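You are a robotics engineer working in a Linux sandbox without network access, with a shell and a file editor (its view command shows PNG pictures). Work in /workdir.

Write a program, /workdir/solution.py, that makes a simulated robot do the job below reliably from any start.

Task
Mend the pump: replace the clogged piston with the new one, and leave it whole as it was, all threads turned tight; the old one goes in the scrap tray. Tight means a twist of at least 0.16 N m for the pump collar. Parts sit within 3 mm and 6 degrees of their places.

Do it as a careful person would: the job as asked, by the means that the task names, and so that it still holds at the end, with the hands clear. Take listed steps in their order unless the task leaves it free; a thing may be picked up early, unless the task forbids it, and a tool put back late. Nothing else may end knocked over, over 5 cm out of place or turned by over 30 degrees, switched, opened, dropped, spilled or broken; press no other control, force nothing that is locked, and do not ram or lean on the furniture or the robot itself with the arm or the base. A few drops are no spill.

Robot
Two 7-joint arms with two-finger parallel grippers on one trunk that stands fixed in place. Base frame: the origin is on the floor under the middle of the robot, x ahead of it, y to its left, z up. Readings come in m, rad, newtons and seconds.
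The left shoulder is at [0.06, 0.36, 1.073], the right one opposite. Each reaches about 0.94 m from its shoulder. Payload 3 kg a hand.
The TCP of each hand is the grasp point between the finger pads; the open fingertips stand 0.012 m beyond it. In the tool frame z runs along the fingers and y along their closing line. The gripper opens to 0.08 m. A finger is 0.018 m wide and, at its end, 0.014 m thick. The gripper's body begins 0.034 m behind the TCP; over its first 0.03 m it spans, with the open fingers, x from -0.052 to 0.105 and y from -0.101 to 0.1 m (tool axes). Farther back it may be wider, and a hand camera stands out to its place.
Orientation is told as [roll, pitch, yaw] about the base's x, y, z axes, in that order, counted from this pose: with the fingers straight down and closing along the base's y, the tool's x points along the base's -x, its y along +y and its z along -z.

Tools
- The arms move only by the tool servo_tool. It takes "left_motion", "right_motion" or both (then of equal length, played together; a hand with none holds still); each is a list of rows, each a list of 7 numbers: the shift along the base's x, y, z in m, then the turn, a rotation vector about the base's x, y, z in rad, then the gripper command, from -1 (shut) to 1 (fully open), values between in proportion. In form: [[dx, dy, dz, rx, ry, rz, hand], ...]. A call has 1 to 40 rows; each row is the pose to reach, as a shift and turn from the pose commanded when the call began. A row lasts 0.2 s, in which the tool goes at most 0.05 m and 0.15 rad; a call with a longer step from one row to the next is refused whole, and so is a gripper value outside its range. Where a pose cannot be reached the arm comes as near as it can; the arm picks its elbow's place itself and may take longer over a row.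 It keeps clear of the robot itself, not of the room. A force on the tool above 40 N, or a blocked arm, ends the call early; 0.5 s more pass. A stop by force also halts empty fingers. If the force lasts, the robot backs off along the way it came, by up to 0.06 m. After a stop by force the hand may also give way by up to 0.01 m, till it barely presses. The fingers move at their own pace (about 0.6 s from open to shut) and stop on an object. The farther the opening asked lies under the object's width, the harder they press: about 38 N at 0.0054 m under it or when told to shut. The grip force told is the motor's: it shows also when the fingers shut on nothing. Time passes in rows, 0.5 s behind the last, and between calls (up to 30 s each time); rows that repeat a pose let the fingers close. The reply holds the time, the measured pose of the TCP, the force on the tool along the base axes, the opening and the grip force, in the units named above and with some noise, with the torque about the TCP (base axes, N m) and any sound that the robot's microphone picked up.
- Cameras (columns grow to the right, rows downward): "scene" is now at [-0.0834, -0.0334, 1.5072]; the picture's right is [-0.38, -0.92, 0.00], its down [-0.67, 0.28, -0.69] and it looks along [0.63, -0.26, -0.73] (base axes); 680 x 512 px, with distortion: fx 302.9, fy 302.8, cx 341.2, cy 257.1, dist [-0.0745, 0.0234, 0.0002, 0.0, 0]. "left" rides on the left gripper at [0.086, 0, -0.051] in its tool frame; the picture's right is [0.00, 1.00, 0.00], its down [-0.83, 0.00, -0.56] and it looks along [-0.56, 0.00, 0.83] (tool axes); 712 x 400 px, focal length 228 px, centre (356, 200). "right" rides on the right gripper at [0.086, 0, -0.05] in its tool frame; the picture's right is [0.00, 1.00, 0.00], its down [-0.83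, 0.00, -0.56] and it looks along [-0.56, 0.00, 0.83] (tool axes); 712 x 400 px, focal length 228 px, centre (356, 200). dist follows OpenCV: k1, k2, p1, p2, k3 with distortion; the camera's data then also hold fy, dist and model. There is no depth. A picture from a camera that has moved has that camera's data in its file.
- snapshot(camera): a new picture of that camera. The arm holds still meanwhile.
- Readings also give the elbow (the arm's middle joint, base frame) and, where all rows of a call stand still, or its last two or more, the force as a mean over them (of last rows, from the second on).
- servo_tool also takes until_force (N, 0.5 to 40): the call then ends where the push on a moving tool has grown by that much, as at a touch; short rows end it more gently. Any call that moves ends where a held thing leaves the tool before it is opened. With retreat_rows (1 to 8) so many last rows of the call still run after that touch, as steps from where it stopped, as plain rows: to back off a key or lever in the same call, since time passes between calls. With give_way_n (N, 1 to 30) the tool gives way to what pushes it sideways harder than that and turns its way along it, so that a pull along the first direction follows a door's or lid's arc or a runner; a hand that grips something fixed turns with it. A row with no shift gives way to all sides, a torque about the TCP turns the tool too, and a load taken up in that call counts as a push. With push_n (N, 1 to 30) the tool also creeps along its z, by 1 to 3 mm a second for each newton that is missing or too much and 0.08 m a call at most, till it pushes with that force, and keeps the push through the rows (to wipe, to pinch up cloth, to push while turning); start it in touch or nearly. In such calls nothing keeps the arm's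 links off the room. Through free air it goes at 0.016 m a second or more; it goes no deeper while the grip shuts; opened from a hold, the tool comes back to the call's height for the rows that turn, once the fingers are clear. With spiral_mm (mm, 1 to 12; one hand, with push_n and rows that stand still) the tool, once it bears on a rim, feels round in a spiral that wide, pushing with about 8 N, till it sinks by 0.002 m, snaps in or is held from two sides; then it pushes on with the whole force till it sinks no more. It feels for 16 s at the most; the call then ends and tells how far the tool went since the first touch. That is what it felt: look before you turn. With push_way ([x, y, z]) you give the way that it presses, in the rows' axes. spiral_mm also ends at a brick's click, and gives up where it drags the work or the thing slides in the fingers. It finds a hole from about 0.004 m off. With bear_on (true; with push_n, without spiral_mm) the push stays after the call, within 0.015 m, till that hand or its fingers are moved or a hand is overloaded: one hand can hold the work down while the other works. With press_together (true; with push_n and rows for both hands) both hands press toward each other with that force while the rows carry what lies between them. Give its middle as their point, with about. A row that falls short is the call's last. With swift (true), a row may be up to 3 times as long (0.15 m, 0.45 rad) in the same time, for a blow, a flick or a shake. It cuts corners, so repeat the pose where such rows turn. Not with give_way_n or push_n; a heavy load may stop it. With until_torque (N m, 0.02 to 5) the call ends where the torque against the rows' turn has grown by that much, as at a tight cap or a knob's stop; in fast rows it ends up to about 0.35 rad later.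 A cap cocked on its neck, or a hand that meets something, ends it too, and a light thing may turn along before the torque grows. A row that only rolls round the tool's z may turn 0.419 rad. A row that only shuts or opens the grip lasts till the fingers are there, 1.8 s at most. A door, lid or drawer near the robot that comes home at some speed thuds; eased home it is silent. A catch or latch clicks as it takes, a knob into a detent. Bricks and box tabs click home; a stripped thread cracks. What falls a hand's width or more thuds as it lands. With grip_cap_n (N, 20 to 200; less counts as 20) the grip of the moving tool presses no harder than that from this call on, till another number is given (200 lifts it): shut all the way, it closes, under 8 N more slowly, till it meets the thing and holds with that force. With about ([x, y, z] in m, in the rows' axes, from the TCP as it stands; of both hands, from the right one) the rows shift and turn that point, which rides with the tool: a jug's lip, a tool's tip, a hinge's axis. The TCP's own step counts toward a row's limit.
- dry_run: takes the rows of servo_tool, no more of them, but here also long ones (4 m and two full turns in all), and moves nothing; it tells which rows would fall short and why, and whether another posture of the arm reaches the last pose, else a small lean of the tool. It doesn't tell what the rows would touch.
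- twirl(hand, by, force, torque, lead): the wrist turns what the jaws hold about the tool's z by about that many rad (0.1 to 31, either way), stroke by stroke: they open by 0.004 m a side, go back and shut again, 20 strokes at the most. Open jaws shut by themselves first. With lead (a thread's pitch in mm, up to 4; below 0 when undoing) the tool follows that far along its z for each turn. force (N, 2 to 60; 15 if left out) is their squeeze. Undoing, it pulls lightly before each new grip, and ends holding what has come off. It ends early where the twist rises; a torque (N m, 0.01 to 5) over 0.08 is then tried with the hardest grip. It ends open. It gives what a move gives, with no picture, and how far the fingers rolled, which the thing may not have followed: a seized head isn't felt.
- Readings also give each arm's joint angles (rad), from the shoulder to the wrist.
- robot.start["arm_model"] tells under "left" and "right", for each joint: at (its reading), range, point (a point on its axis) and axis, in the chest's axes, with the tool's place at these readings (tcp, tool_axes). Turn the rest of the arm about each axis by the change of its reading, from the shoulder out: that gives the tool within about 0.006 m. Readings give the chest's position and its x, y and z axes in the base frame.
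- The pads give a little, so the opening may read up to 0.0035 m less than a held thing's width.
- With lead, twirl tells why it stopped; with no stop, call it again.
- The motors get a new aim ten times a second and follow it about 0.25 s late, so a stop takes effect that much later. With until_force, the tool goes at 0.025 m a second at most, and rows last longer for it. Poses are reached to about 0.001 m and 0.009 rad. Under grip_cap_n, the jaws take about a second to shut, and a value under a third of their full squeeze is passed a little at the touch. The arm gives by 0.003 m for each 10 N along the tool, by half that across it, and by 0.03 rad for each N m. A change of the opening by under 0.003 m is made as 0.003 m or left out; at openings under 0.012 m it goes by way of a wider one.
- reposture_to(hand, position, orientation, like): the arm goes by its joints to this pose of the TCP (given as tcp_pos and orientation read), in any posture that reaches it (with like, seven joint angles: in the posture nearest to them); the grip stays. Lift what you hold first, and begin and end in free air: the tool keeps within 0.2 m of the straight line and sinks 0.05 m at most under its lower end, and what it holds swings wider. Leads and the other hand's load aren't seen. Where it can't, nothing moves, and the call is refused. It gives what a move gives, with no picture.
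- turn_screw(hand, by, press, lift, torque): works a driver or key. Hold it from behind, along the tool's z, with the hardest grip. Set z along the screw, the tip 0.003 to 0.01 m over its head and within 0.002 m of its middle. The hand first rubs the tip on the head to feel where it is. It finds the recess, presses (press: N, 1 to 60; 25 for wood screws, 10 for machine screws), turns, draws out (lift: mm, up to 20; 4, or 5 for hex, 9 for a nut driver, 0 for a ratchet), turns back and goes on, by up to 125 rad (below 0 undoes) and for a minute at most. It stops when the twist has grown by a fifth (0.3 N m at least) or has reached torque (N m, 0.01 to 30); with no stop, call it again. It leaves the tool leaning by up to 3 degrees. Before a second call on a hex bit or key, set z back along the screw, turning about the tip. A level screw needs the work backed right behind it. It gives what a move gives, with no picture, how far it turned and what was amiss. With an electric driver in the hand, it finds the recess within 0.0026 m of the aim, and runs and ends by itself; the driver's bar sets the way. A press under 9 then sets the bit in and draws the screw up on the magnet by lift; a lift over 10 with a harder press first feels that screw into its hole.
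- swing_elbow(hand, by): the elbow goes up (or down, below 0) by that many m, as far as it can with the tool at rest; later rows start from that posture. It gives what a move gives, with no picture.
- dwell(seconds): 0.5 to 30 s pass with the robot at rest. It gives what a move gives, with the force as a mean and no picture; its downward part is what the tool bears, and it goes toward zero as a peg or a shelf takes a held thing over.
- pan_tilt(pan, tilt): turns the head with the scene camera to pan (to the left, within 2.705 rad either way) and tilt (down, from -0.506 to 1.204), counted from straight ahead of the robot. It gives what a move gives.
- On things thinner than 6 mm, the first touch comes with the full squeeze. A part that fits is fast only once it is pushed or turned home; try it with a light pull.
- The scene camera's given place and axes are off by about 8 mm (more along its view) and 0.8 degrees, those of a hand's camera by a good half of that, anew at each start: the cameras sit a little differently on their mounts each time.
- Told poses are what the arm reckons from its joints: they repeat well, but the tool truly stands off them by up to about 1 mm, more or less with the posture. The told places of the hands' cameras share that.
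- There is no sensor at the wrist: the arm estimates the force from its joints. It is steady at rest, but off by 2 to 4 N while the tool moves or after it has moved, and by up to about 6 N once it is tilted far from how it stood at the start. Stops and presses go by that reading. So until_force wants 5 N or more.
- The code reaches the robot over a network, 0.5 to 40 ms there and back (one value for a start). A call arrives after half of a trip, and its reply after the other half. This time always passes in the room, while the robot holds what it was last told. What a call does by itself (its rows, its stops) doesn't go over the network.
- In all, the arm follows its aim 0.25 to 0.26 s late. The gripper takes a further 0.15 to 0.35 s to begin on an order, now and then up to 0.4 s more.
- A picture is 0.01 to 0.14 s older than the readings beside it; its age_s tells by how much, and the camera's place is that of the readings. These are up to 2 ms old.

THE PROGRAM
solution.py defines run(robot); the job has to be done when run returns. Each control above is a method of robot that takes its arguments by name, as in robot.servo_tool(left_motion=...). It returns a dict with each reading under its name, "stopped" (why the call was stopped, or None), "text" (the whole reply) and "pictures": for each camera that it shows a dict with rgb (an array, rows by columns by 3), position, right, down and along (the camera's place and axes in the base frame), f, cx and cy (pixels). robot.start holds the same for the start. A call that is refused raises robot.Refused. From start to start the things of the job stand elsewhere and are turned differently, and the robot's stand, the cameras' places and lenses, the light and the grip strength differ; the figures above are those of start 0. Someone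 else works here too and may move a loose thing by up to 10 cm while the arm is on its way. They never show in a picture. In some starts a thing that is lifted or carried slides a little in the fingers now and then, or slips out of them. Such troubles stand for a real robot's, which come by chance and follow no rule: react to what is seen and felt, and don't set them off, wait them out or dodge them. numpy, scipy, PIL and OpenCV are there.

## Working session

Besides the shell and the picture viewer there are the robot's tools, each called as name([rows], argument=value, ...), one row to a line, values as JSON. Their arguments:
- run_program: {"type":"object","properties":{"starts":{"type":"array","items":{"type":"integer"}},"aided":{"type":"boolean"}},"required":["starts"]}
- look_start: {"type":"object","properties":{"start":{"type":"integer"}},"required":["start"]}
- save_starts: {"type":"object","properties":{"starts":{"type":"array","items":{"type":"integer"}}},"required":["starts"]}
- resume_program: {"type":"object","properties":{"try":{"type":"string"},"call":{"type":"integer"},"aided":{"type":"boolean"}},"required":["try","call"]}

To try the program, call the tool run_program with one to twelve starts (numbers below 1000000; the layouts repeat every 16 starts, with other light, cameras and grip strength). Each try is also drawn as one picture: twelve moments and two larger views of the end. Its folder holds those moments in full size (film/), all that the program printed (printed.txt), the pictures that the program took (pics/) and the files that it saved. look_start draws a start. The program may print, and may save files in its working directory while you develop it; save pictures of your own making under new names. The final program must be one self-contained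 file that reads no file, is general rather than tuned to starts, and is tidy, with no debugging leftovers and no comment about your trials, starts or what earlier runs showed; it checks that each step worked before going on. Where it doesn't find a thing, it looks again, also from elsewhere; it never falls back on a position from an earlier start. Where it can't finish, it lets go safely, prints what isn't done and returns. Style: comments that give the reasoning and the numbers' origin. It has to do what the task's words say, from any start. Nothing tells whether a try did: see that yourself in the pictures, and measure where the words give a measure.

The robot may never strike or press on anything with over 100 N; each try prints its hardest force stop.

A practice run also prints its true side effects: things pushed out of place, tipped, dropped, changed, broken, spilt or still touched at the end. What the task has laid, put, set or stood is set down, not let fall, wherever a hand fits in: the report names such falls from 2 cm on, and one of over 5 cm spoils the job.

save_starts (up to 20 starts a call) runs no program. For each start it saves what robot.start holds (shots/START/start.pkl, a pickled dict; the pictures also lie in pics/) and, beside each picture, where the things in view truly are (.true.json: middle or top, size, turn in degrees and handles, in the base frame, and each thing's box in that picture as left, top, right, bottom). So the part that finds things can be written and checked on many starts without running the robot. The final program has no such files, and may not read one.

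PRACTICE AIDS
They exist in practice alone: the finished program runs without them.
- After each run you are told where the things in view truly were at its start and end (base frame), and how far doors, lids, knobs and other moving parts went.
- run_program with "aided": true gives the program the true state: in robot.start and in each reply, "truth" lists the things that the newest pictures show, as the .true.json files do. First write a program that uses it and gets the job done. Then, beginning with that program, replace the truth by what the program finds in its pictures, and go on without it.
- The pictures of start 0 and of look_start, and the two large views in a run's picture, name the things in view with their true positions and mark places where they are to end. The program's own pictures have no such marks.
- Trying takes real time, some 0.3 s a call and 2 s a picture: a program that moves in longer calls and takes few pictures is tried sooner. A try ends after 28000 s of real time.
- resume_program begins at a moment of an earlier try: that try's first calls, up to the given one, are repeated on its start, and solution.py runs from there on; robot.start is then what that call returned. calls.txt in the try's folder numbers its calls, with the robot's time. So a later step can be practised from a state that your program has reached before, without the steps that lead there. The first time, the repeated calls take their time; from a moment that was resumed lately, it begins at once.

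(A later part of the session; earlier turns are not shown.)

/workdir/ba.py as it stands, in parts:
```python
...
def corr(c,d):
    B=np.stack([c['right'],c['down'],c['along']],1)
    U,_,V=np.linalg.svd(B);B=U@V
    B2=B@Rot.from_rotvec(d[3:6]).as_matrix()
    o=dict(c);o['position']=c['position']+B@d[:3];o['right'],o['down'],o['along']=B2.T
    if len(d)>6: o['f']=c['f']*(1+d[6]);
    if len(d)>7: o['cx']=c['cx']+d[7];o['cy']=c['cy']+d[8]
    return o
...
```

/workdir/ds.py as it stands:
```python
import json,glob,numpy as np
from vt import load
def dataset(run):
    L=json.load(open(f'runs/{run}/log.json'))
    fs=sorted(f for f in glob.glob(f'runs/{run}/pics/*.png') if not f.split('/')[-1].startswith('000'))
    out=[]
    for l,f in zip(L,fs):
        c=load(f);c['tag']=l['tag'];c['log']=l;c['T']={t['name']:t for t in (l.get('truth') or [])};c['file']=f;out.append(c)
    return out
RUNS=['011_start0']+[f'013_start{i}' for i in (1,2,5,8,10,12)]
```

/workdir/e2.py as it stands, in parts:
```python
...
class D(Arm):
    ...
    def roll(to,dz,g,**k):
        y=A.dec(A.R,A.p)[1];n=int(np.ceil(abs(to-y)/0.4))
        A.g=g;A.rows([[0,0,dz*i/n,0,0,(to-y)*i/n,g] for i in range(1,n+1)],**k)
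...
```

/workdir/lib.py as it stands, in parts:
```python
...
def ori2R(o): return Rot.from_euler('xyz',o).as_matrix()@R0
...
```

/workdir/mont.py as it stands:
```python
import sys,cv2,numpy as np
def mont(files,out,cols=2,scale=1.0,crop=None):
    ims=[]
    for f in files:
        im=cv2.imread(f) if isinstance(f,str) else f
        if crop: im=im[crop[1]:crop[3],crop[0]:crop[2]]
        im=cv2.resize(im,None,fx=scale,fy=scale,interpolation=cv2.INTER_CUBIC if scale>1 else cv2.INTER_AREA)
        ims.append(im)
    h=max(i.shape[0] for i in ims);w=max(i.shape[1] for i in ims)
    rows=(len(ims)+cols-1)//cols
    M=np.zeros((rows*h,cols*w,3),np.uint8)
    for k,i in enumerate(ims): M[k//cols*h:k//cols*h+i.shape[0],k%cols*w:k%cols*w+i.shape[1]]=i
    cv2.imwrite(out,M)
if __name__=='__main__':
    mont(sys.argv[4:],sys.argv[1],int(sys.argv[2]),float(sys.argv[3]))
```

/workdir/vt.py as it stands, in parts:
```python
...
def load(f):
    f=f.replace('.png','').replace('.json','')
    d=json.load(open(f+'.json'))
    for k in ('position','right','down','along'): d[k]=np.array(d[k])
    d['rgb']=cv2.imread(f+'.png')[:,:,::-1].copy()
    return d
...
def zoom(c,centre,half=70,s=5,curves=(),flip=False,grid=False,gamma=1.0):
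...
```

View /workdir/v/a.png

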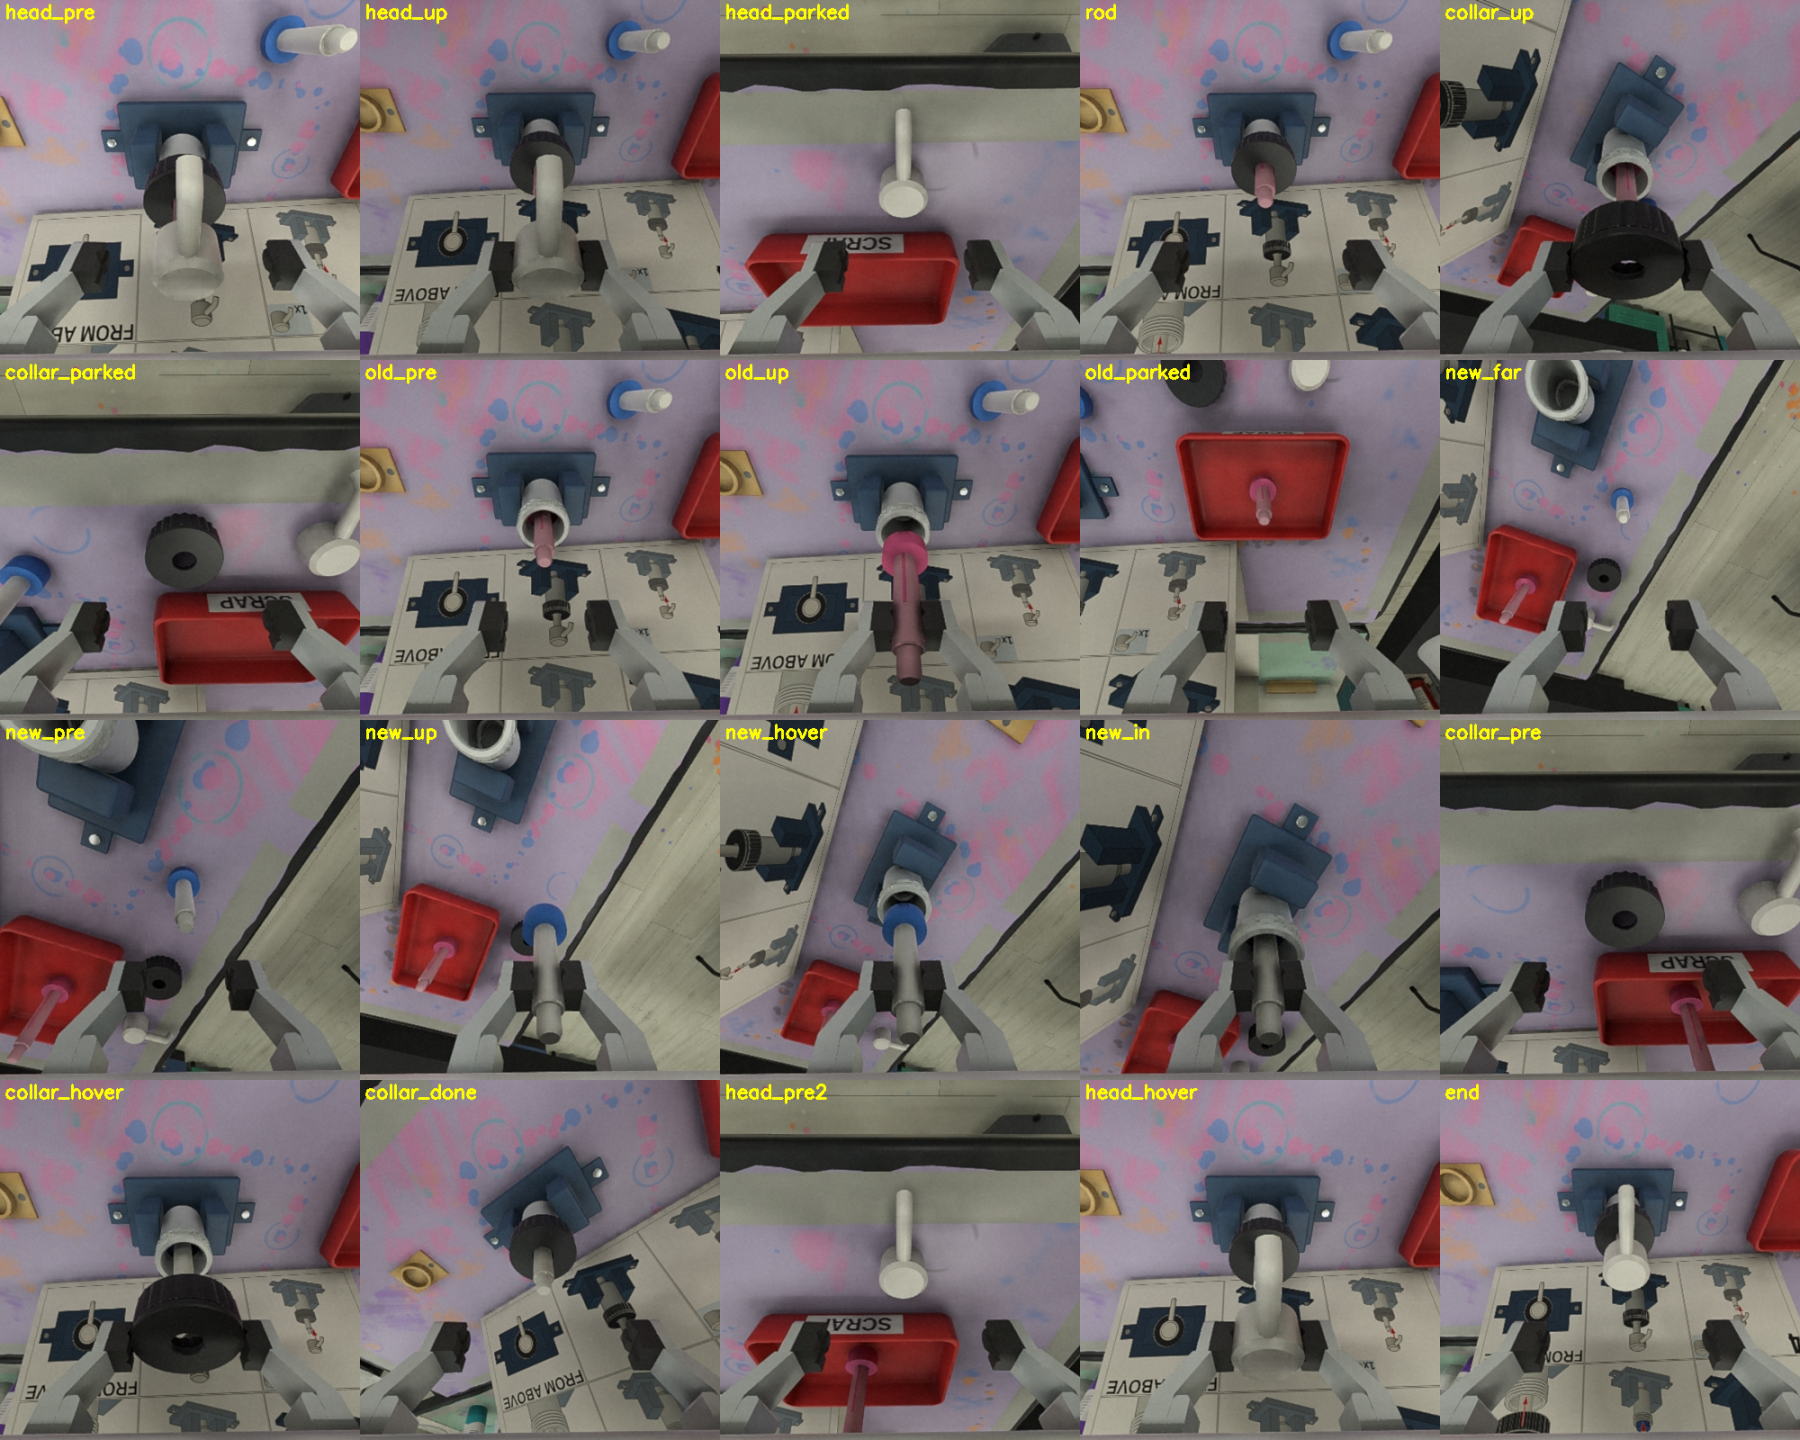

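```bash
cd /workdir; python3 -c "
from ds import *
from lib import *
np.set_printoptions(precision=1,suppress=True)
nm={'head':'pump head','collar':'pump collar','old':'clogged piston','new':'new piston'}
for r in RUNS:
    D=dataset(r);print(r)
    s=''
    for c in D:
        t=c['tag']
        if t in ('head_grip','head_up','head_over','collar_off','collar_up','collar_over','old_grip','old_up','old_over','new_grip','new_up','new_hover','collar_grip','collar_hover','head_grip2','head_hover'):
            T=c['T'].get(nm[t.split('_')[0]])
            if not T: continue
            R=ori2R(c['log']['ori']);d=R.T@(np.array(T['centre'])-c['log']['tcp'])*1000
            s+=' %s %d,%d,%d/%d'%(t,*np.round(d),T['tilt'])
    print(s)
import pickle
for i in range(16):
    s=pickle.load(open(f'shots/{i}/start.pkl','rb'));print(i,s['left_tcp_pos'],s['right_tcp_pos'],s['head pan, tilt'],np.round(s['pictures']['right']['f'],1))
"
```

```text
011_start0
 head_grip 19,0,3/0 head_up 19,0,4/0 head_over 19,0,3/0 collar_off 0,0,9/0 collar_up 0,0,9/0 collar_over 0,0,8/0 old_grip -1,0,20/0 old_up -1,0,21/0 old_over 0,0,20/0 new_grip -4,0,19/0 new_up -4,-1,20/0 new_hover -4,0,19/1 collar_grip 0,0,11/0 collar_hover 0,0,12/0 head_grip2 20,0,3/0 head_hover 20,0,2/0
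013_start1
 head_grip 20,0,4/0 head_up 21,1,4/0 head_over 20,0,4/0 collar_off 0,0,9/0 collar_up -1,0,9/0 collar_over -2,0,9/0 old_grip 1,0,20/0 old_up 0,0,21/0 old_over 1,1,21/0 new_grip -3,0,20/0 new_up -4,0,20/0 new_hover -3,-1,21/0 collar_grip 0,0,11/0 collar_hover 1,0,11/0 head_grip2 20,1,3/0 head_hover 21,0,4/1
013_start2
 head_grip 20,0,4/0 head_up 21,1,4/0 head_over 20,1,4/0 collar_off -1,0,11/0 collar_up -2,-1,12/0 collar_over 0,0,12/1 old_grip -1,0,21/0 old_up -1,1,21/0 old_over 0,0,21/0 new_grip -9,-1,18/0 new_up -9,0,19/0 new_hover -8,-1,19/0 collar_grip -1,1,11/0 collar_hover -2,1,11/1 head_grip2 20,1,3/0 head_hover 19,1,2/1
013_start5
 head_grip 20,1,4/0 head_up 19,1,4/0 head_over 20,0,3/0 collar_off 0,0,9/0 collar_up 0,-1,9/0 collar_over 0,0,9/1 old_grip 0,0,20/0 old_up 0,0,70/0 old_over 1,-260,1/0 new_grip -3,-1,20/1 new_up -3,0,21/1 new_hover -7,-1,20/10 collar_grip 1,0,12/0 collar_hover 0,0,11/0 head_grip2 20,0,3/0 head_hover 20,0,3/0
013_start8
 head_grip 20,0,3/0 head_up 21,0,3/0 head_over 20,1,4/0 collar_off 0,0,10/0 collar_up 0,0,10/0 collar_over 0,0,10/0 old_grip 0,0,20/0 old_up -1,0,21/0 old_over 0,0,20/0 new_grip -5,0,23/1 new_up -4,0,24/0 new_hover -4,0,23/0 collar_grip 0,0,10/0 collar_hover 0,0,10/0 head_grip2 20,0,4/0 head_hover 20,0,4/0
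013_start10
 head_grip 20,0,4/0 head_up 19,0,3/0 head_over 19,0,3/0 collar_off -1,-1,11/0 collar_up -1,-1,10/0 collar_over -2,0,11/0 old_grip -1,0,20/0 old_up -1,0,21/0 old_over 0,0,21/0 new_grip -4,-1,20/0 new_up -3,0,21/0 new_hover -4,0,21/0 collar_grip 0,1,11/0 collar_hover 0,0,11/1 head_grip2 20,1,3/0 head_hover 20,0,3/0
013_start12
 head_grip 20,0,4/0 head_up 20,0,4/0 head_over 20,0,4/0 collar_off 1,0,8/0 collar_up 1,1,8/0 collar_over 0,-1,9/0 old_grip 0,0,20/0 old_up -1,0,21/0 old_over -1,0,21/0 new_grip -5,0,20/0 new_up -27,-48,155/95 new_hover 34,40,177/95 collar_grip 0,0,11/0 collar_hover 0,0,11/0 head_grip2 20,0,3/0 head_hover 21,0,3/1
0 [0.5485, -0.0132, 1.15] [0.4671, -0.4658, 1.0765] [-0.393, 0.813] 227.8
1 [0.6185, 0.2857, 1.1112] [0.5669, -0.2181, 1.1275] [-0.082, 0.817] 227.8
2 [0.4853, -0.0104, 1.1172] [0.4638, -0.5027, 1.0875] [-0.161, 0.805] 227.8
3 [0.6174, 0.1069, 1.1129] [0.4348, -0.3337, 1.0972] [-0.093, 0.853] 227.8
4 [0.4574, 0.2371, 1.0603] [0.6148, -0.2005, 1.1138] [0.126, 0.887] 227.8
5 [0.5164, 0.1024, 1.0468] [0.4924, -0.2687, 1.1111] [-0.223, 0.881] 227.8
6 [0.5894, 0.0185, 1.0503] [0.4452, -0.3912, 1.0628] [-0.255, 0.761] 227.8
7 [0.5214, 0.0093, 1.1206] [0.523, -0.397, 1.118] [-0.354, 0.827] 227.8
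8 [0.6339, 0.2275, 1.1246] [0.519, -0.2759, 1.0724] [-0.003, 0.867] 227.8
9 [0.5379, 0.1846, 1.0975] [0.6027, -0.2881, 1.0603] [-0.105, 0.857] 227.8
10 [0.5607, 0.0047, 1.0522] [0.4238, -0.5515, 1.1094] [-0.379, 0.817] 227.8
11 [0.3345, 0.035, 1.1188] [0.4783, -0.3495, 1.1377] [-0.173, 0.845] 227.8
12 [0.5345, 0.2054, 1.1062] [0.4996, -0.2021, 1.1275] [-0.021, 0.836] 227.8
13 [0.4766, 0.1958, 1.1237] [0.5172, -0.2546, 1.053] [-0.155, 0.871] 227.8
14 [0.4075, 0.0486, 1.062] [0.466, -0.363, 1.0537] [-0.195, 0.852] 227.8
15 [0.561, 0.1424, 1.065] [0.5495, -0.3249, 1.1256] [0.012, 0.873] 227.8
```

look_start(start=13)

```text
time_s: 0.0
left_tcp_pos: [0.4766, 0.1958, 1.1237]
left_orientation: [0.0, 0.0, 0.0]
left_contact_force: [0.0, 0.0, 0.0]
left_wrist_torque: [0.0, 0.0, 0.0]
left_opening: 0.0799
left_gripper_force: 0.0
left_joint angles: [0.188, -0.344, 0.168, 2.293, 0.061, 1.187, 0.325]
left_elbow: [0.0279, 0.3521, 1.3979]
right_tcp_pos: [0.5172, -0.2546, 1.053]
right_orientation: [0.0, 0.0, 0.0]
right_contact_force: [0.0, 0.0, 0.0]
right_wrist_torque: [0.0, 0.0, 0.0]
right_opening: 0.0799
right_gripper_force: 0.0
right_joint angles: [0.133, -0.213, 0.091, 2.358, 0.023, 0.997, 0.209]
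right_elbow: [0.072, -0.351, 1.3991]
chest position: [-0.0001, -0.0, 1.0729]
chest axes: [[1.0, 0.0, 0.0], [0.0, 1.0, 0.0], [0.0, 0.0, 1.0]]
head pan, tilt: [-0.155, 0.871]
pictures: runs/014_start13/pics/000_scene.png, runs/014_start13/pics/000_right.png, runs/014_start13/pics/000_left.png
```

```bash
cd /workdir; python3 -c "
from vt import *
ims=[]
for k in ('scene','right','left'):
    c=load(f'shots/13/pics/000_{k}');ims.append(zoom(c,np.array([0.76,-0.04,0.78]),50,6))
mont(ims,'v/a.png',3)
import json
for t in json.load(open('shots/13/pics/000_scene.true.json')): print(t)
"
```

```text
time_s
things
```

View /workdir/v/a.png

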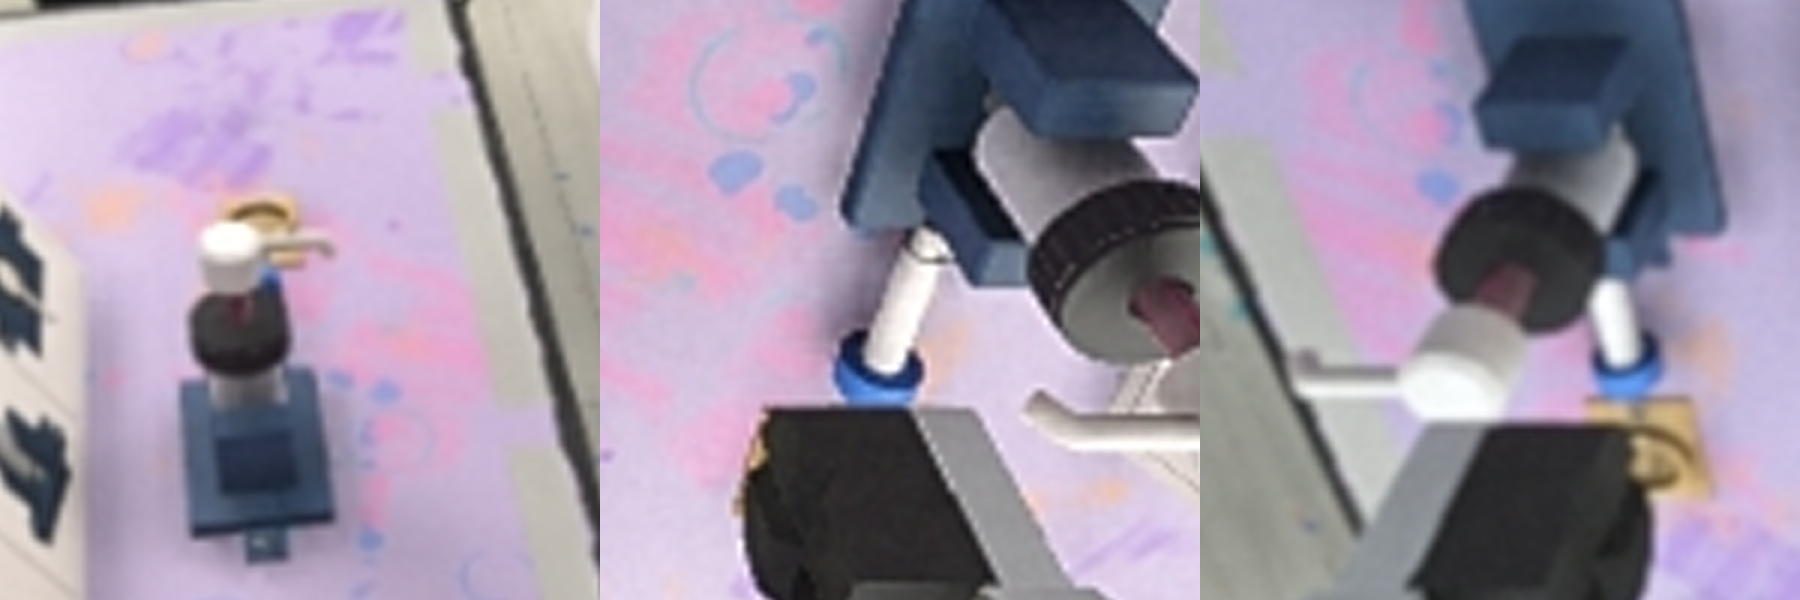

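save_starts(starts=[29,45])

```text
shots/29: start.pkl, pics/000_scene.true.json, pics/000_right.true.json, pics/000_left.true.json
shots/45: start.pkl, pics/000_scene.true.json, pics/000_right.true.json, pics/000_left.true.json
```

```bash
cd /workdir; python3 -c "
import json
for s in list(range(16))+[29,45]:
    T={}
    for k in ('scene','right','left'):
        for t in json.load(open(f'shots/{s}/pics/000_{k}.true.json'))['things']: T[t['name']]=t
    g=lambda n:(T[n].get('centre'),T[n].get('yaw'),T[n].get('tilt')) if n in T else None
    print(s,g('new piston'),g('pump collar'),g('scrap tray'))
"; python3 -c "
from vt import *
import json
ims=[]
for s in list(range(16))+[29,45]:
    T={}
    for k in ('scene','right','left'):
        for t in json.load(open(f'shots/{s}/pics/000_{k}.true.json'))['things']: T[t['name']]=t
    c=load(f'shots/{s}/pics/000_right');ims.append(zoom(c,np.array(T['pump collar']['centre'])-[0.05,0,0.05],(150,120),1))
mont(ims,'v/a.png',6)"
```

```text
0 ([0.851, -0.356, 0.782], -106.0, 0) ([0.75, -0.21, 0.834], 0.0, 0) ([0.49, -0.21, 0.755], 0.0, 0)
1 ([0.671, -0.097, 0.782], 163.0, 0) ([0.75, -0.01, 0.834], 0.0, 0) ([0.49, -0.01, 0.755], 0.0, 0)
2 ([0.891, -0.462, 0.782], 105.0, 0) ([0.7, -0.29, 0.834], -45.0, 0) ([0.516, -0.106, 0.755], -45.0, 0)
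3 ([0.855, -0.22, 0.782], -111.0, 0) ([0.7, -0.11, 0.834], 0.0, 0) ([0.44, -0.11, 0.755], 0.0, 0)
4 ([0.827, 0.01, 0.782], -38.0, 0) ([0.7, -0.01, 0.834], 0.0, 0) ([0.44, -0.01, 0.755], 0.0, 0)
5 ([0.673, -0.159, 0.782], 135.0, 0) ([0.7, -0.06, 0.834], 0.0, 0) ([0.44, -0.06, 0.755], 0.0, 0)
6 ([0.917, -0.451, 0.782], -111.0, 0) ([0.771, -0.219, 0.834], -45.0, 0) ([0.587, -0.035, 0.755], -45.0, 0)
7 ([0.771, -0.29, 0.782], 175.0, 0) ([0.7, -0.21, 0.834], 0.0, 0) ([0.44, -0.21, 0.755], 0.0, 0)
8 ([0.764, -0.144, 0.782], -147.0, 0) ([0.7, -0.06, 0.834], 0.0, 0) ([0.44, -0.06, 0.755], 0.0, 0)
9 ([0.859, 0.037, 0.782], -146.0, 0) ([0.7, -0.01, 0.834], 0.0, 0) ([0.44, -0.01, 0.755], 0.0, 0)
10 ([0.791, -0.565, 0.782], 118.0, 0) ([0.7, -0.29, 0.834], -45.0, 0) ([0.516, -0.106, 0.755], -45.0, 0)
11 ([0.824, -0.252, 0.782], -31.0, 0) ([0.7, -0.16, 0.834], 0.0, 0) ([0.44, -0.16, 0.755], 0.0, 0)
12 ([0.81, -0.057, 0.782], 133.0, 0) ([0.7, -0.01, 0.834], 0.0, 0) ([0.44, -0.01, 0.755], 0.0, 0)
13 ([0.795, -0.023, 0.756], -100.0, 89) ([0.7, -0.01, 0.834], 0.0, 0) ([0.44, -0.01, 0.755], 0.0, 0)
14 ([0.71, -0.215, 0.782], 64.0, 0) ([0.7, -0.11, 0.834], 0.0, 0) ([0.44, -0.11, 0.755], 0.0, 0)
15 ([0.841, -0.011, 0.782], -38.0, 0) ([0.7, -0.06, 0.834], 0.0, 0) ([0.44, -0.06, 0.755], 0.0, 0)
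29 ([0.795, -0.023, 0.756], -100.0, 89) ([0.7, -0.01, 0.834], 0.0, 0) ([0.44, -0.01, 0.755], 0.0, 0)
45 ([0.795, -0.023, 0.756], -100.0, 89) ([0.7, -0.01, 0.834], 0.0, 0) ([0.44, -0.01, 0.755], 0.0, 0)
```

View /workdir/v/a.png

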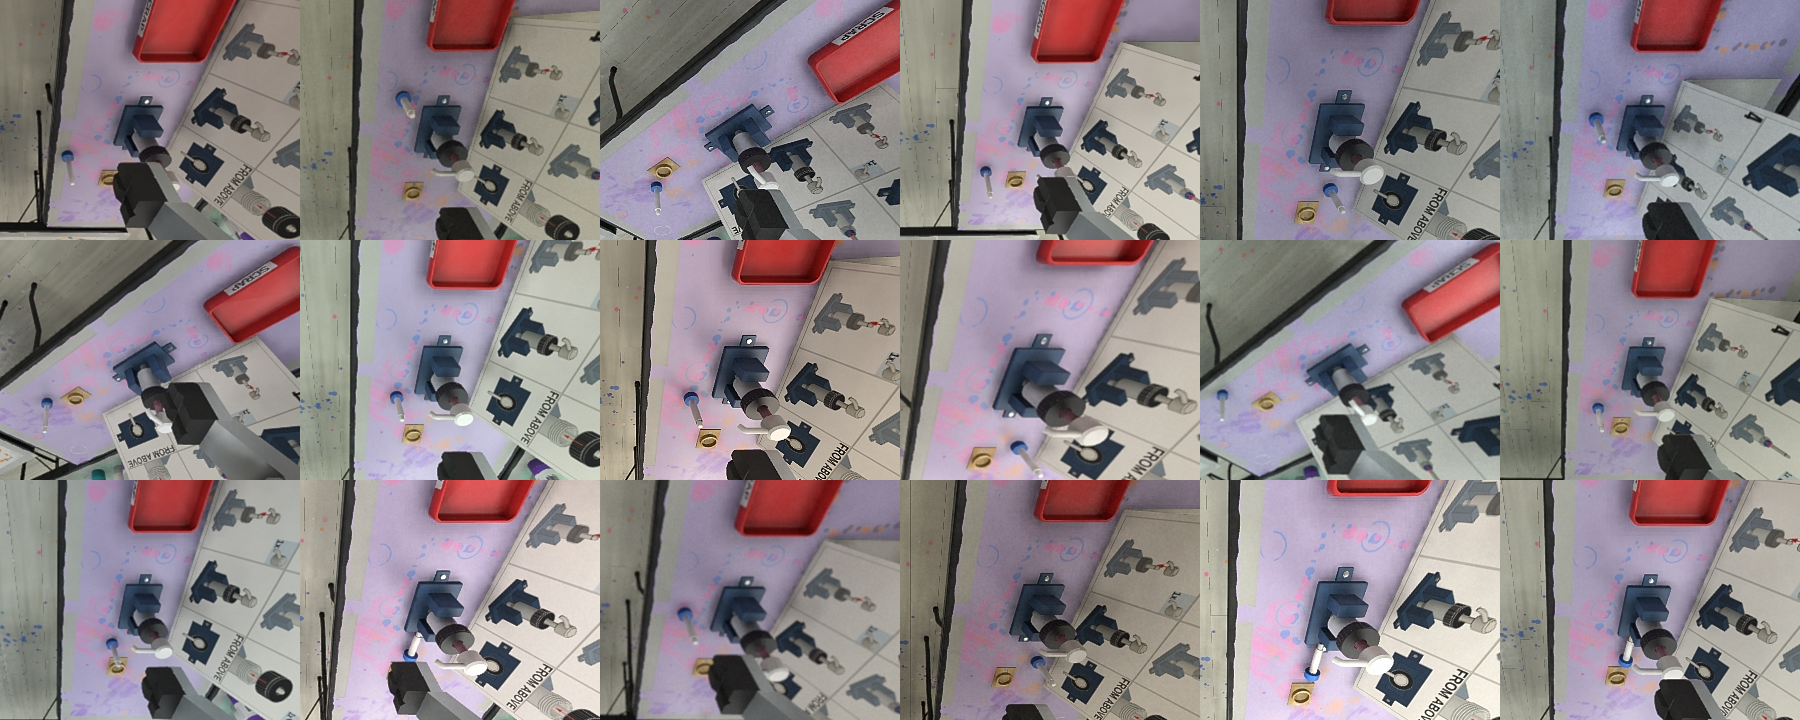

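```bash
mkdir -p /workdir/src; cd /workdir; cat > t1.py <<'E'
from ds import *
from lib import *
from vt import *
from ba import corr
import pickle
d0=pickle.load(open('d0.pkl','rb'))
D=dataset('011_start0')
g={c['tag']:c for c in D}
ims=[]
for tag,name,h in (('collar_pre','pump collar',60),('head_pre2','pump head',75),('new_pre','new piston',60),('new_left','pump collar',75),('collar_hover','pump collar',90),('new_hover','new piston',100)):
    c=corr(g[tag],d0);P=np.array(c['T'][name]['centre'])
    if tag=='new_left': P=np.array([0.75,-0.21,0.83])
    ims.append(cv2.resize(zoom(c,P,h,5,gamma=0.7,flip=True),(600,600)))
mont(ims,'v/a.png',3)
E
python3 t1.py
```

```text
(no output)
```

View /workdir/v/a.png

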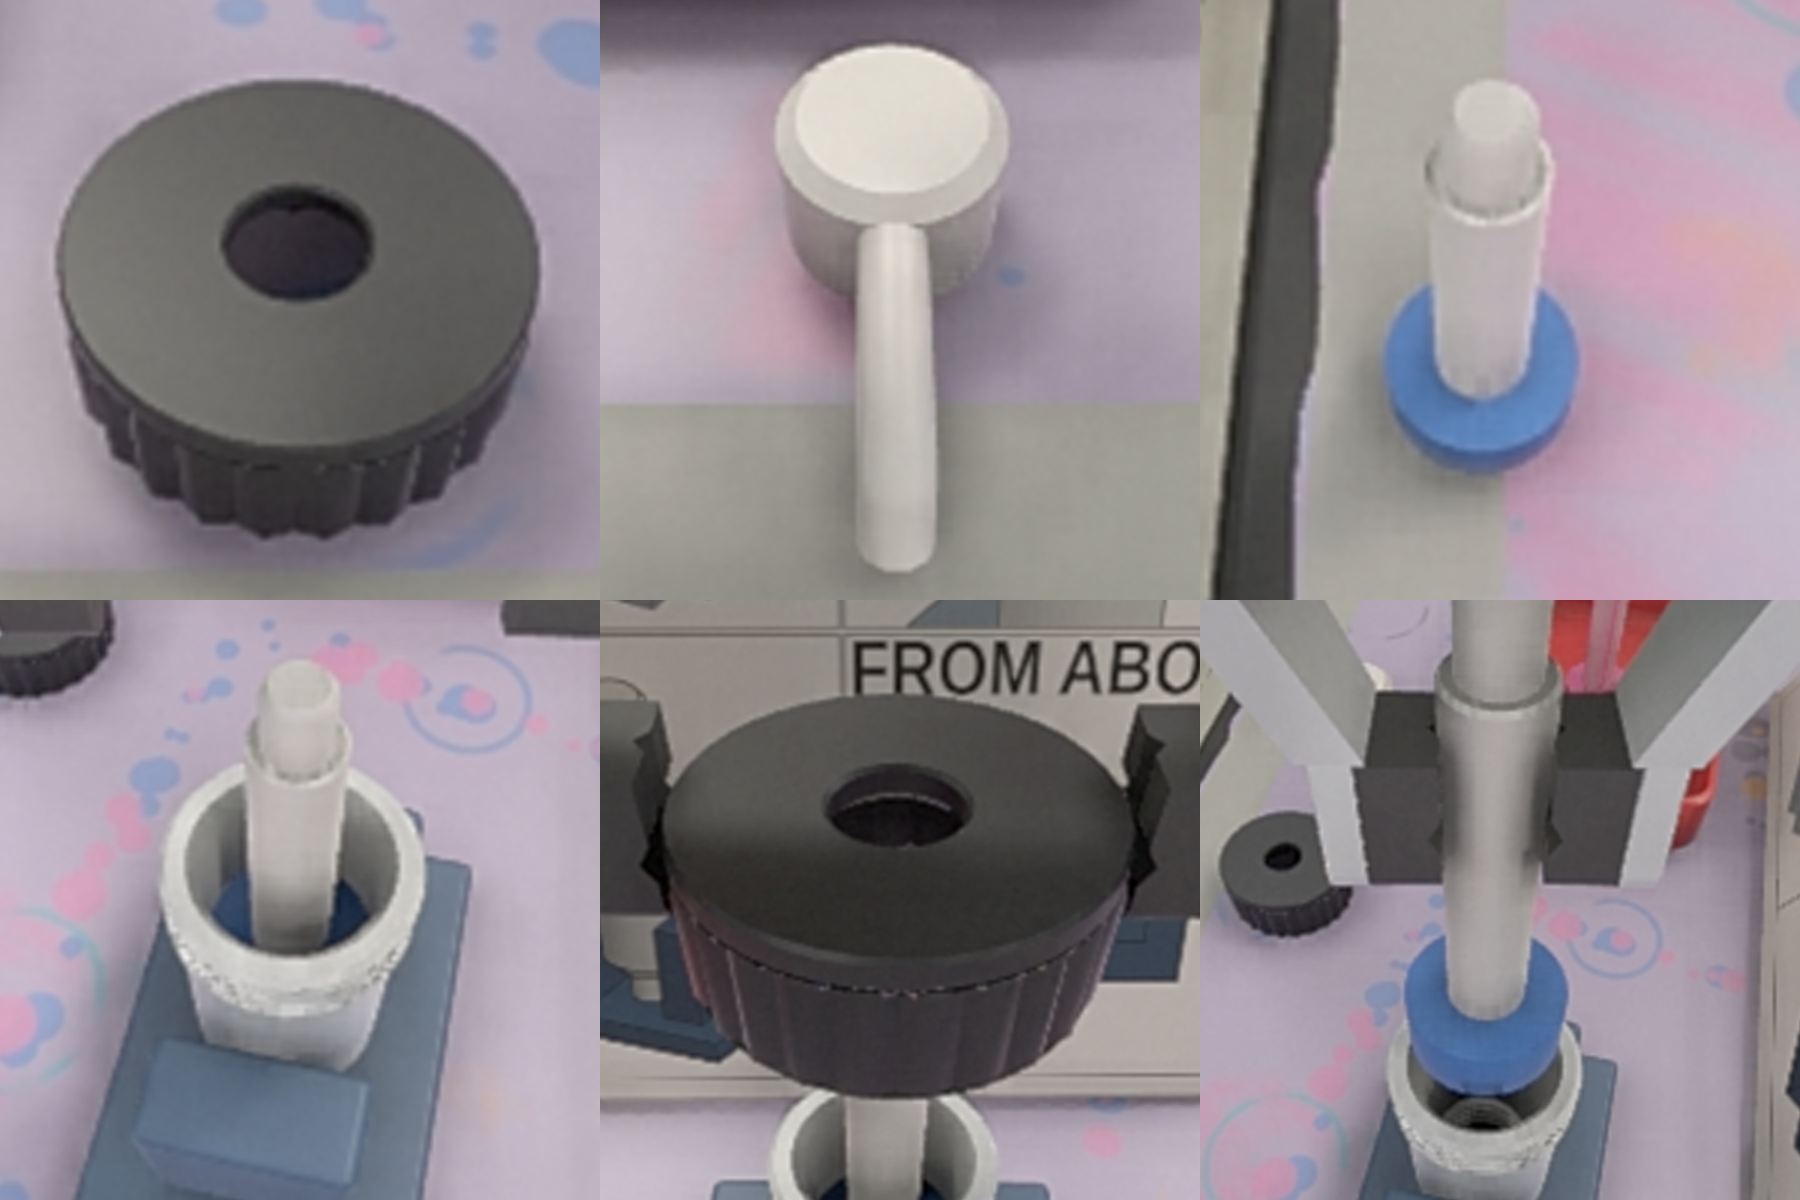

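```bash
cd /workdir; cat > src/a_geom.py <<'E'
from collections import namedtuple

import cv2
import numpy as np
from scipy import ndimage
from scipy.spatial.transform import Rotation

# ----------------------------------------------------------------------------
# Geometry. A pose is a 4x4 matrix; lengths are in m, angles in rad.
# ----------------------------------------------------------------------------
X, Y, Z = np.eye(3)


def pose(place=(0, 0, 0), turn=(0, 0, 0)):
    """Pose from a position and a rotation (vector or matrix)."""
    turn = np.asarray(turn, float)
    T = np.eye(4)
    T[:3, :3] = turn if turn.ndim == 2 else cv2.Rodrigues(turn)[0]
    T[:3, 3] = place
    return T


def spin(turn):
    return pose(turn=turn)


def apply(T, points):
    return np.asarray(points) @ T[:3, :3].T + T[:3, 3]


def inverse(T):
    return pose(-T[:3, :3].T @ T[:3, 3], T[:3, :3].T)


def rotvec(T):
    return Rotation.from_matrix(T[:3, :3]).as_rotvec()


def norm(v):
    return np.linalg.norm(v, axis=-1)


def angle(a, b):
    return np.arctan2(norm(np.cross(a, b)), np.dot(a, b))


def swing(a, b):
    """Rotation vector of the shortest turn that takes direction a to b."""
    axis = np.cross(a, b)
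    return angle(a, b) * (axis / norm(axis) if norm(axis) > 1e-9 else X)


def heading(v):
    return np.arctan2(v[1], v[0])


def wrap(a):
    return (a + np.pi) % (2 * np.pi) - np.pi


def nudged(T, shift=(0, 0, 0), turn=(0, 0, 0)):
    """T shifted along, and turned about its own origin round, the base axes."""
    return pose(T[:3, 3] + shift, spin(turn)[:3, :3] @ T[:3, :3])


def at_height(T, z):
    return nudged(T, (z - T[2, 3]) * Z)


class Solid(namedtuple("Solid", "round T half colour")):
    """A cylinder along its own z (round) or a box, with its half sizes."""

    def placed(self, T):
        return self._replace(T=T @ self.T)

    def entry(self, origin, rays):
        """How far along each ray the solid begins; infinite for a miss."""
        o, d = apply(inverse(self.T), origin), rays @ self.T[:3, :3] + 1e-12
        a, b = (-self.half - o) / d, (self.half - o) / d
        near, far = np.minimum(a, b).max(1), np.maximum(a, b).min(1)
        if self.round:
            dd, od = d[:, 0] ** 2 + d[:, 1] ** 2, d[:, :2] @ o[:2]
            square = od ** 2 - dd * (o[:2] @ o[:2] - self.half[0] ** 2)
            root = np.sqrt(np.maximum(square, 0))
            near, far = np.maximum(near, (-od - root) / dd), np.minimum(far, (-od + root) / dd)
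        return np.where((near < far) & (near > 0), near, np.inf)

    def distance(self, points):
        """Distance of points from the surface, negative inside."""
        q = np.abs(apply(inverse(self.T), points))
        if self.round:
            q = np.stack([np.hypot(q[..., 0], q[..., 1]), q[..., 2]], -1) - self.half[1:]
        else:
            q = q - self.half
        return norm(np.maximum(q, 0)) + np.minimum(q.max(-1), 0)

    def edges(self, eye, step):
        """Points and tangents on all lines that can form the outline seen from eye."""
        points, tangents = [], []

        def line(middle, k):
            n = max(2, int(2 * self.half[k] / step))
            along = ((np.arange(n) + 0.5) / n * 2 - 1) * self.half[k]
            points.append(middle + np.outer(along, np.eye(3)[k]))
            tangents.append(np.tile(np.eye(3)[k], (n, 1)))

        if self.round:
            r, _, h = self.half
            a = np.linspace(0, 2 * np.pi, max(8, int(2 * np.pi * r / step)), endpoint=False)
            for z in (-h, h):
                points.append(np.stack([r * np.cos(a), r * np.sin(a), z + 0 * a], 1))
                tangents.append(np.stack([-np.sin(a), np.cos(a), 0 * a], 1))
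            e = apply(inverse(self.T), eye)
            if norm(e[:2]) > r:
                for a in heading(e) + np.array([-1, 1]) * np.arccos(r / norm(e[:2])):
                    line(r * np.array([np.cos(a), np.sin(a), 0]), 2)
        else:
            for k in range(3):
                for signs in ((0, 1, 1), (0, 1, -1), (0, -1, 1), (0, -1, -1)):
                    line(np.roll(signs, k) * self.half, k)
        return apply(self.T, np.vstack(points)), np.vstack(tangents) @ self.T[:3, :3].T


def rod(a, b, radius, colour=None):
    """Cylinder between two points, all in mm; a bare number is a height on the z axis."""
    a, b = (np.array(p if np.ndim(p) else (0, 0, p)) / 1000 for p in (a, b))
    half = np.array([radius / 1000, radius / 1000, norm(b - a) / 2])
    return Solid(True, pose((a + b) / 2, swing(Z, b - a)), half, colour)


def block(low, high, colour=None):
    """Box between two corners in mm."""
    low, high = np.array(low) / 1000, np.array(high) / 1000
    return Solid(False, pose((low + high) / 2), np.abs(high - low) / 2, colour)
E
cat > t2.py <<'E'
exec(open('src/a_geom.py').read())
from ds import *
def piston(f,r): return [rod(0,12,15,f),rod(12,74,7,r),rod(74,85,5,r)]
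HEAD=[rod(0,21,16,'white'),rod((0,0,15),(50,0,15),4.5,'white')]
COLLAR=[rod(0,20,27,'dark')]
HOLD=[block((-60,-40,0),(60,40,12),'navy'),block((20,-20,12),(42,20,60),'navy'),block((-42,-20,12),(-20,20,60),'navy'),rod(12,100,21,'barrel')]
TRAY=[block((-85,-60,0),(85,60,30),'red')]
np.set_printoptions(precision=2,suppress=True,linewidth=200)
S={}
for r in RUNS:
    D=dataset(r);T0={}
    for c in D[:8]: T0.update(c['T'])
    C=np.array(T0['pump collar']['centre']);C[2]=0.74;P=pose(C,Z*np.radians(T0['pump collar']['yaw']))
    N=np.array(T0['new piston']['centre']);N[2]=0.74
    sol=[s.placed(P) for s in HOLD]+[s.placed(P@pose((-0.26,0,0))) for s in TRAY]+[s.placed(P@pose((0,0,0.084))) for s in COLLAR]+[s.placed(P@pose((0,0,0.132),-Z*np.pi/2)) for s in HEAD]+[s.placed(pose(N)) for s in piston('blue','rod')]
    sol+=[block((-350,-130,-5),(280,50,0),'table').placed(P),block((170,-55,0),(240,5,10),'x').placed(P)]
    acc={}
    for c in D[1:8]:
        v,u=np.mgrid[0:400:2,0:712:2];d=c['along']+np.outer((u.ravel()-356)/c['f'],c['right'])+np.outer((v.ravel()-200)/c['f'],c['down'])
        t=np.array([s.entry(c['position'],d) for s in sol]);k=np.where(np.isfinite(t.min(0)),t.argmin(0),-1).reshape(v.shape)
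        k[125:]=-1
        for col in set(s.colour for s in sol):
            m=np.isin(k,[i for i,s in enumerate(sol) if s.colour==col]);m=ndimage.binary_erosion(m,iterations=3 if col in('table','navy','red') else 1)
            acc.setdefault(col,[]).append(c['rgb'][::2,::2][m])
    L={k:np.log(np.vstack(v)+8.) for k,v in acc.items()}
    ref=np.median(L['table'],0);print(r,'table',np.exp(ref)-8)
    for k in sorted(L):
        if k=='x' or not len(L[k]): continue
        l=L[k]-ref;f=np.stack([l[:,0]-l[:,1],l[:,2]-l[:,1],l.mean(1)],1);S.setdefault(k,[]).append(np.percentile(f,[10,50,90],axis=0).T.ravel())
for k in S: print(k);print(np.array(S[k]))
E
python3 t2.py
```

```text
011_start0 table [164. 143. 166.]
013_start1 table [146. 128. 146.]
013_start2 table [166. 149. 181.]
013_start5 table [134. 126. 159.]
013_start8 table [196. 167. 190.]
013_start10 table [157. 146. 174.]
013_start12 table [159. 145. 178.]
barrel
[[-0.15 -0.11 -0.09 -0.18 -0.11 -0.03 -0.99 -0.44  0.01]
 [-0.18 -0.12 -0.11 -0.2  -0.14 -0.08 -0.9  -0.34  0.15]
 [-0.41 -0.15 -0.1  -0.16 -0.09  0.12 -1.54 -0.83  0.06]
 [-0.16 -0.12 -0.1  -0.19 -0.11 -0.06 -0.91 -0.36  0.2 ]
 [-0.15 -0.1  -0.09 -0.2  -0.11 -0.07 -0.75 -0.4   0.04]
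 [-0.38 -0.13 -0.1  -0.17 -0.1   0.1  -1.43 -0.66 -0.03]
 [-0.29 -0.12 -0.11 -0.2  -0.11  0.03 -1.32 -0.32  0.19]]
blue
[[-0.61 -0.37  0.11  0.07  0.34  0.4  -1.06 -0.69 -0.35]
 [-0.64 -0.58 -0.17  0.14  0.31  0.34 -0.75 -0.51 -0.39]
 [-0.58 -0.32  0.06  0.01  0.31  0.42 -1.28 -0.84 -0.3 ]
 [-0.62 -0.37  0.01 -0.01  0.28  0.35 -0.71 -0.37 -0.11]
 [-0.59 -0.38  0.17  0.05  0.3   0.45 -1.19 -0.55 -0.23]
 [-0.63 -0.54 -0.05  0.04  0.32  0.4  -1.06 -0.61 -0.35]
 [-0.64 -0.52 -0.08 -0.02  0.29  0.33 -0.53 -0.39 -0.04]]
dark
[[-0.12 -0.1  -0.03 -0.17 -0.14 -0.04 -1.33 -1.06 -0.63]
 [-0.17 -0.12 -0.05 -0.19 -0.15 -0.04 -1.38 -1.1  -0.74]
 [-0.15 -0.1  -0.05 -0.19 -0.14 -0.01 -1.41 -1.11 -0.79]
 [-0.16 -0.11 -0.03 -0.2  -0.15 -0.06 -1.38 -1.09 -0.74]
 [-0.12 -0.1  -0.02 -0.17 -0.15 -0.05 -1.42 -1.03 -0.7 ]
 [-0.15 -0.11 -0.05 -0.17 -0.13 -0.02 -1.36 -1.06 -0.69]
 [-0.14 -0.12 -0.04 -0.18 -0.15 -0.02 -1.33 -1.04 -0.04]]
navy
[[-0.36 -0.32 -0.27  0.03  0.07  0.12 -1.07 -0.79 -0.55]
 [-0.41 -0.36 -0.31  0.03  0.06  0.11 -1.07 -0.82 -0.65]
 [-0.39 -0.34 -0.3   0.03  0.07  0.12 -1.02 -0.78 -0.6 ]
 [-0.4  -0.35 -0.28  0.03  0.07  0.13 -1.1  -0.84 -0.61]
 [-0.36 -0.31 -0.27  0.02  0.06  0.12 -1.12 -0.85 -0.57]
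 [-0.38 -0.33 -0.29  0.03  0.07  0.12 -1.04 -0.79 -0.53]
 [-0.4  -0.36 -0.31  0.04  0.07  0.12 -1.09 -0.81 -0.63]]
red
[[ 0.78  0.95  1.27 -0.2  -0.19 -0.12 -1.24 -0.65 -0.5 ]
 [ 0.84  1.04  1.28 -0.24 -0.2  -0.15 -1.24 -0.93 -0.76]
 [ 0.71  0.91  1.19 -0.21 -0.19 -0.13 -1.11 -0.67 -0.44]
 [ 0.83  1.02  1.23 -0.22 -0.17 -0.09 -1.23 -0.81 -0.64]
 [ 0.82  1.02  1.16 -0.2  -0.18 -0.12 -1.22 -0.79 -0.64]
 [ 0.65  0.88  1.25 -0.2  -0.18 -0.14 -1.1  -0.56 -0.26]
 [ 0.85  1.05  1.27 -0.2  -0.17 -0.14 -1.22 -0.92 -0.77]]
rod
[[-0.17 -0.07 -0.02 -0.2  -0.14  0.03 -0.43 -0.11  0.04]
 [-0.12 -0.11 -0.07 -0.21 -0.16 -0.03 -0.15 -0.02  0.25]
 [-0.19 -0.08 -0.06 -0.19 -0.16  0.01 -0.36 -0.06  0.04]
 [-0.44 -0.09 -0.01 -0.2  -0.12  0.28 -0.36 -0.01  0.15]
 [-0.51 -0.08 -0.03 -0.18 -0.09  0.29 -0.49 -0.14  0.07]
 [-0.12 -0.09 -0.07 -0.2  -0.17 -0.11 -0.19  0.01  0.17]
 [-0.12 -0.09  0.04 -0.41 -0.16 -0.03 -0.19  0.    0.28]]
table
[[-0.05 -0.03  0.14 -0.03 -0.    0.05 -0.15  0.    0.06]
 [-0.07 -0.04  0.12 -0.03 -0.01  0.04 -0.19  0.01  0.07]
 [-0.07 -0.04  0.13 -0.03 -0.01  0.04 -0.11  0.    0.08]
 [-0.07 -0.03  0.13 -0.03 -0.    0.05 -0.19  0.    0.11]
 [-0.06 -0.04  0.12 -0.03 -0.01  0.04 -0.19  0.    0.1 ]
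 [-0.06 -0.04  0.13 -0.03 -0.    0.05 -0.12 -0.    0.09]
 [-0.06 -0.05  0.12 -0.03 -0.01  0.04 -0.18  0.    0.11]]
white
[[-0.1  -0.1  -0.06 -0.2  -0.19 -0.15 -0.22  0.11  0.33]
 [-0.12 -0.11 -0.08 -0.22 -0.21 -0.18 -0.23  0.17  0.3 ]
 [-0.12 -0.11 -0.06 -0.21 -0.19 -0.16 -0.25  0.12  0.32]
 [-0.12 -0.1  -0.08 -0.21 -0.2  -0.17 -0.25  0.21  0.3 ]
 [-0.15 -0.1  -0.05 -0.2  -0.19 -0.13 -0.35  0.14  0.31]
 [-0.11 -0.1  -0.06 -0.2  -0.19 -0.16 -0.24  0.13  0.34]
 [-0.12 -0.11 -0.05 -0.21 -0.2  -0.02 -0.28  0.13  0.37]]
```

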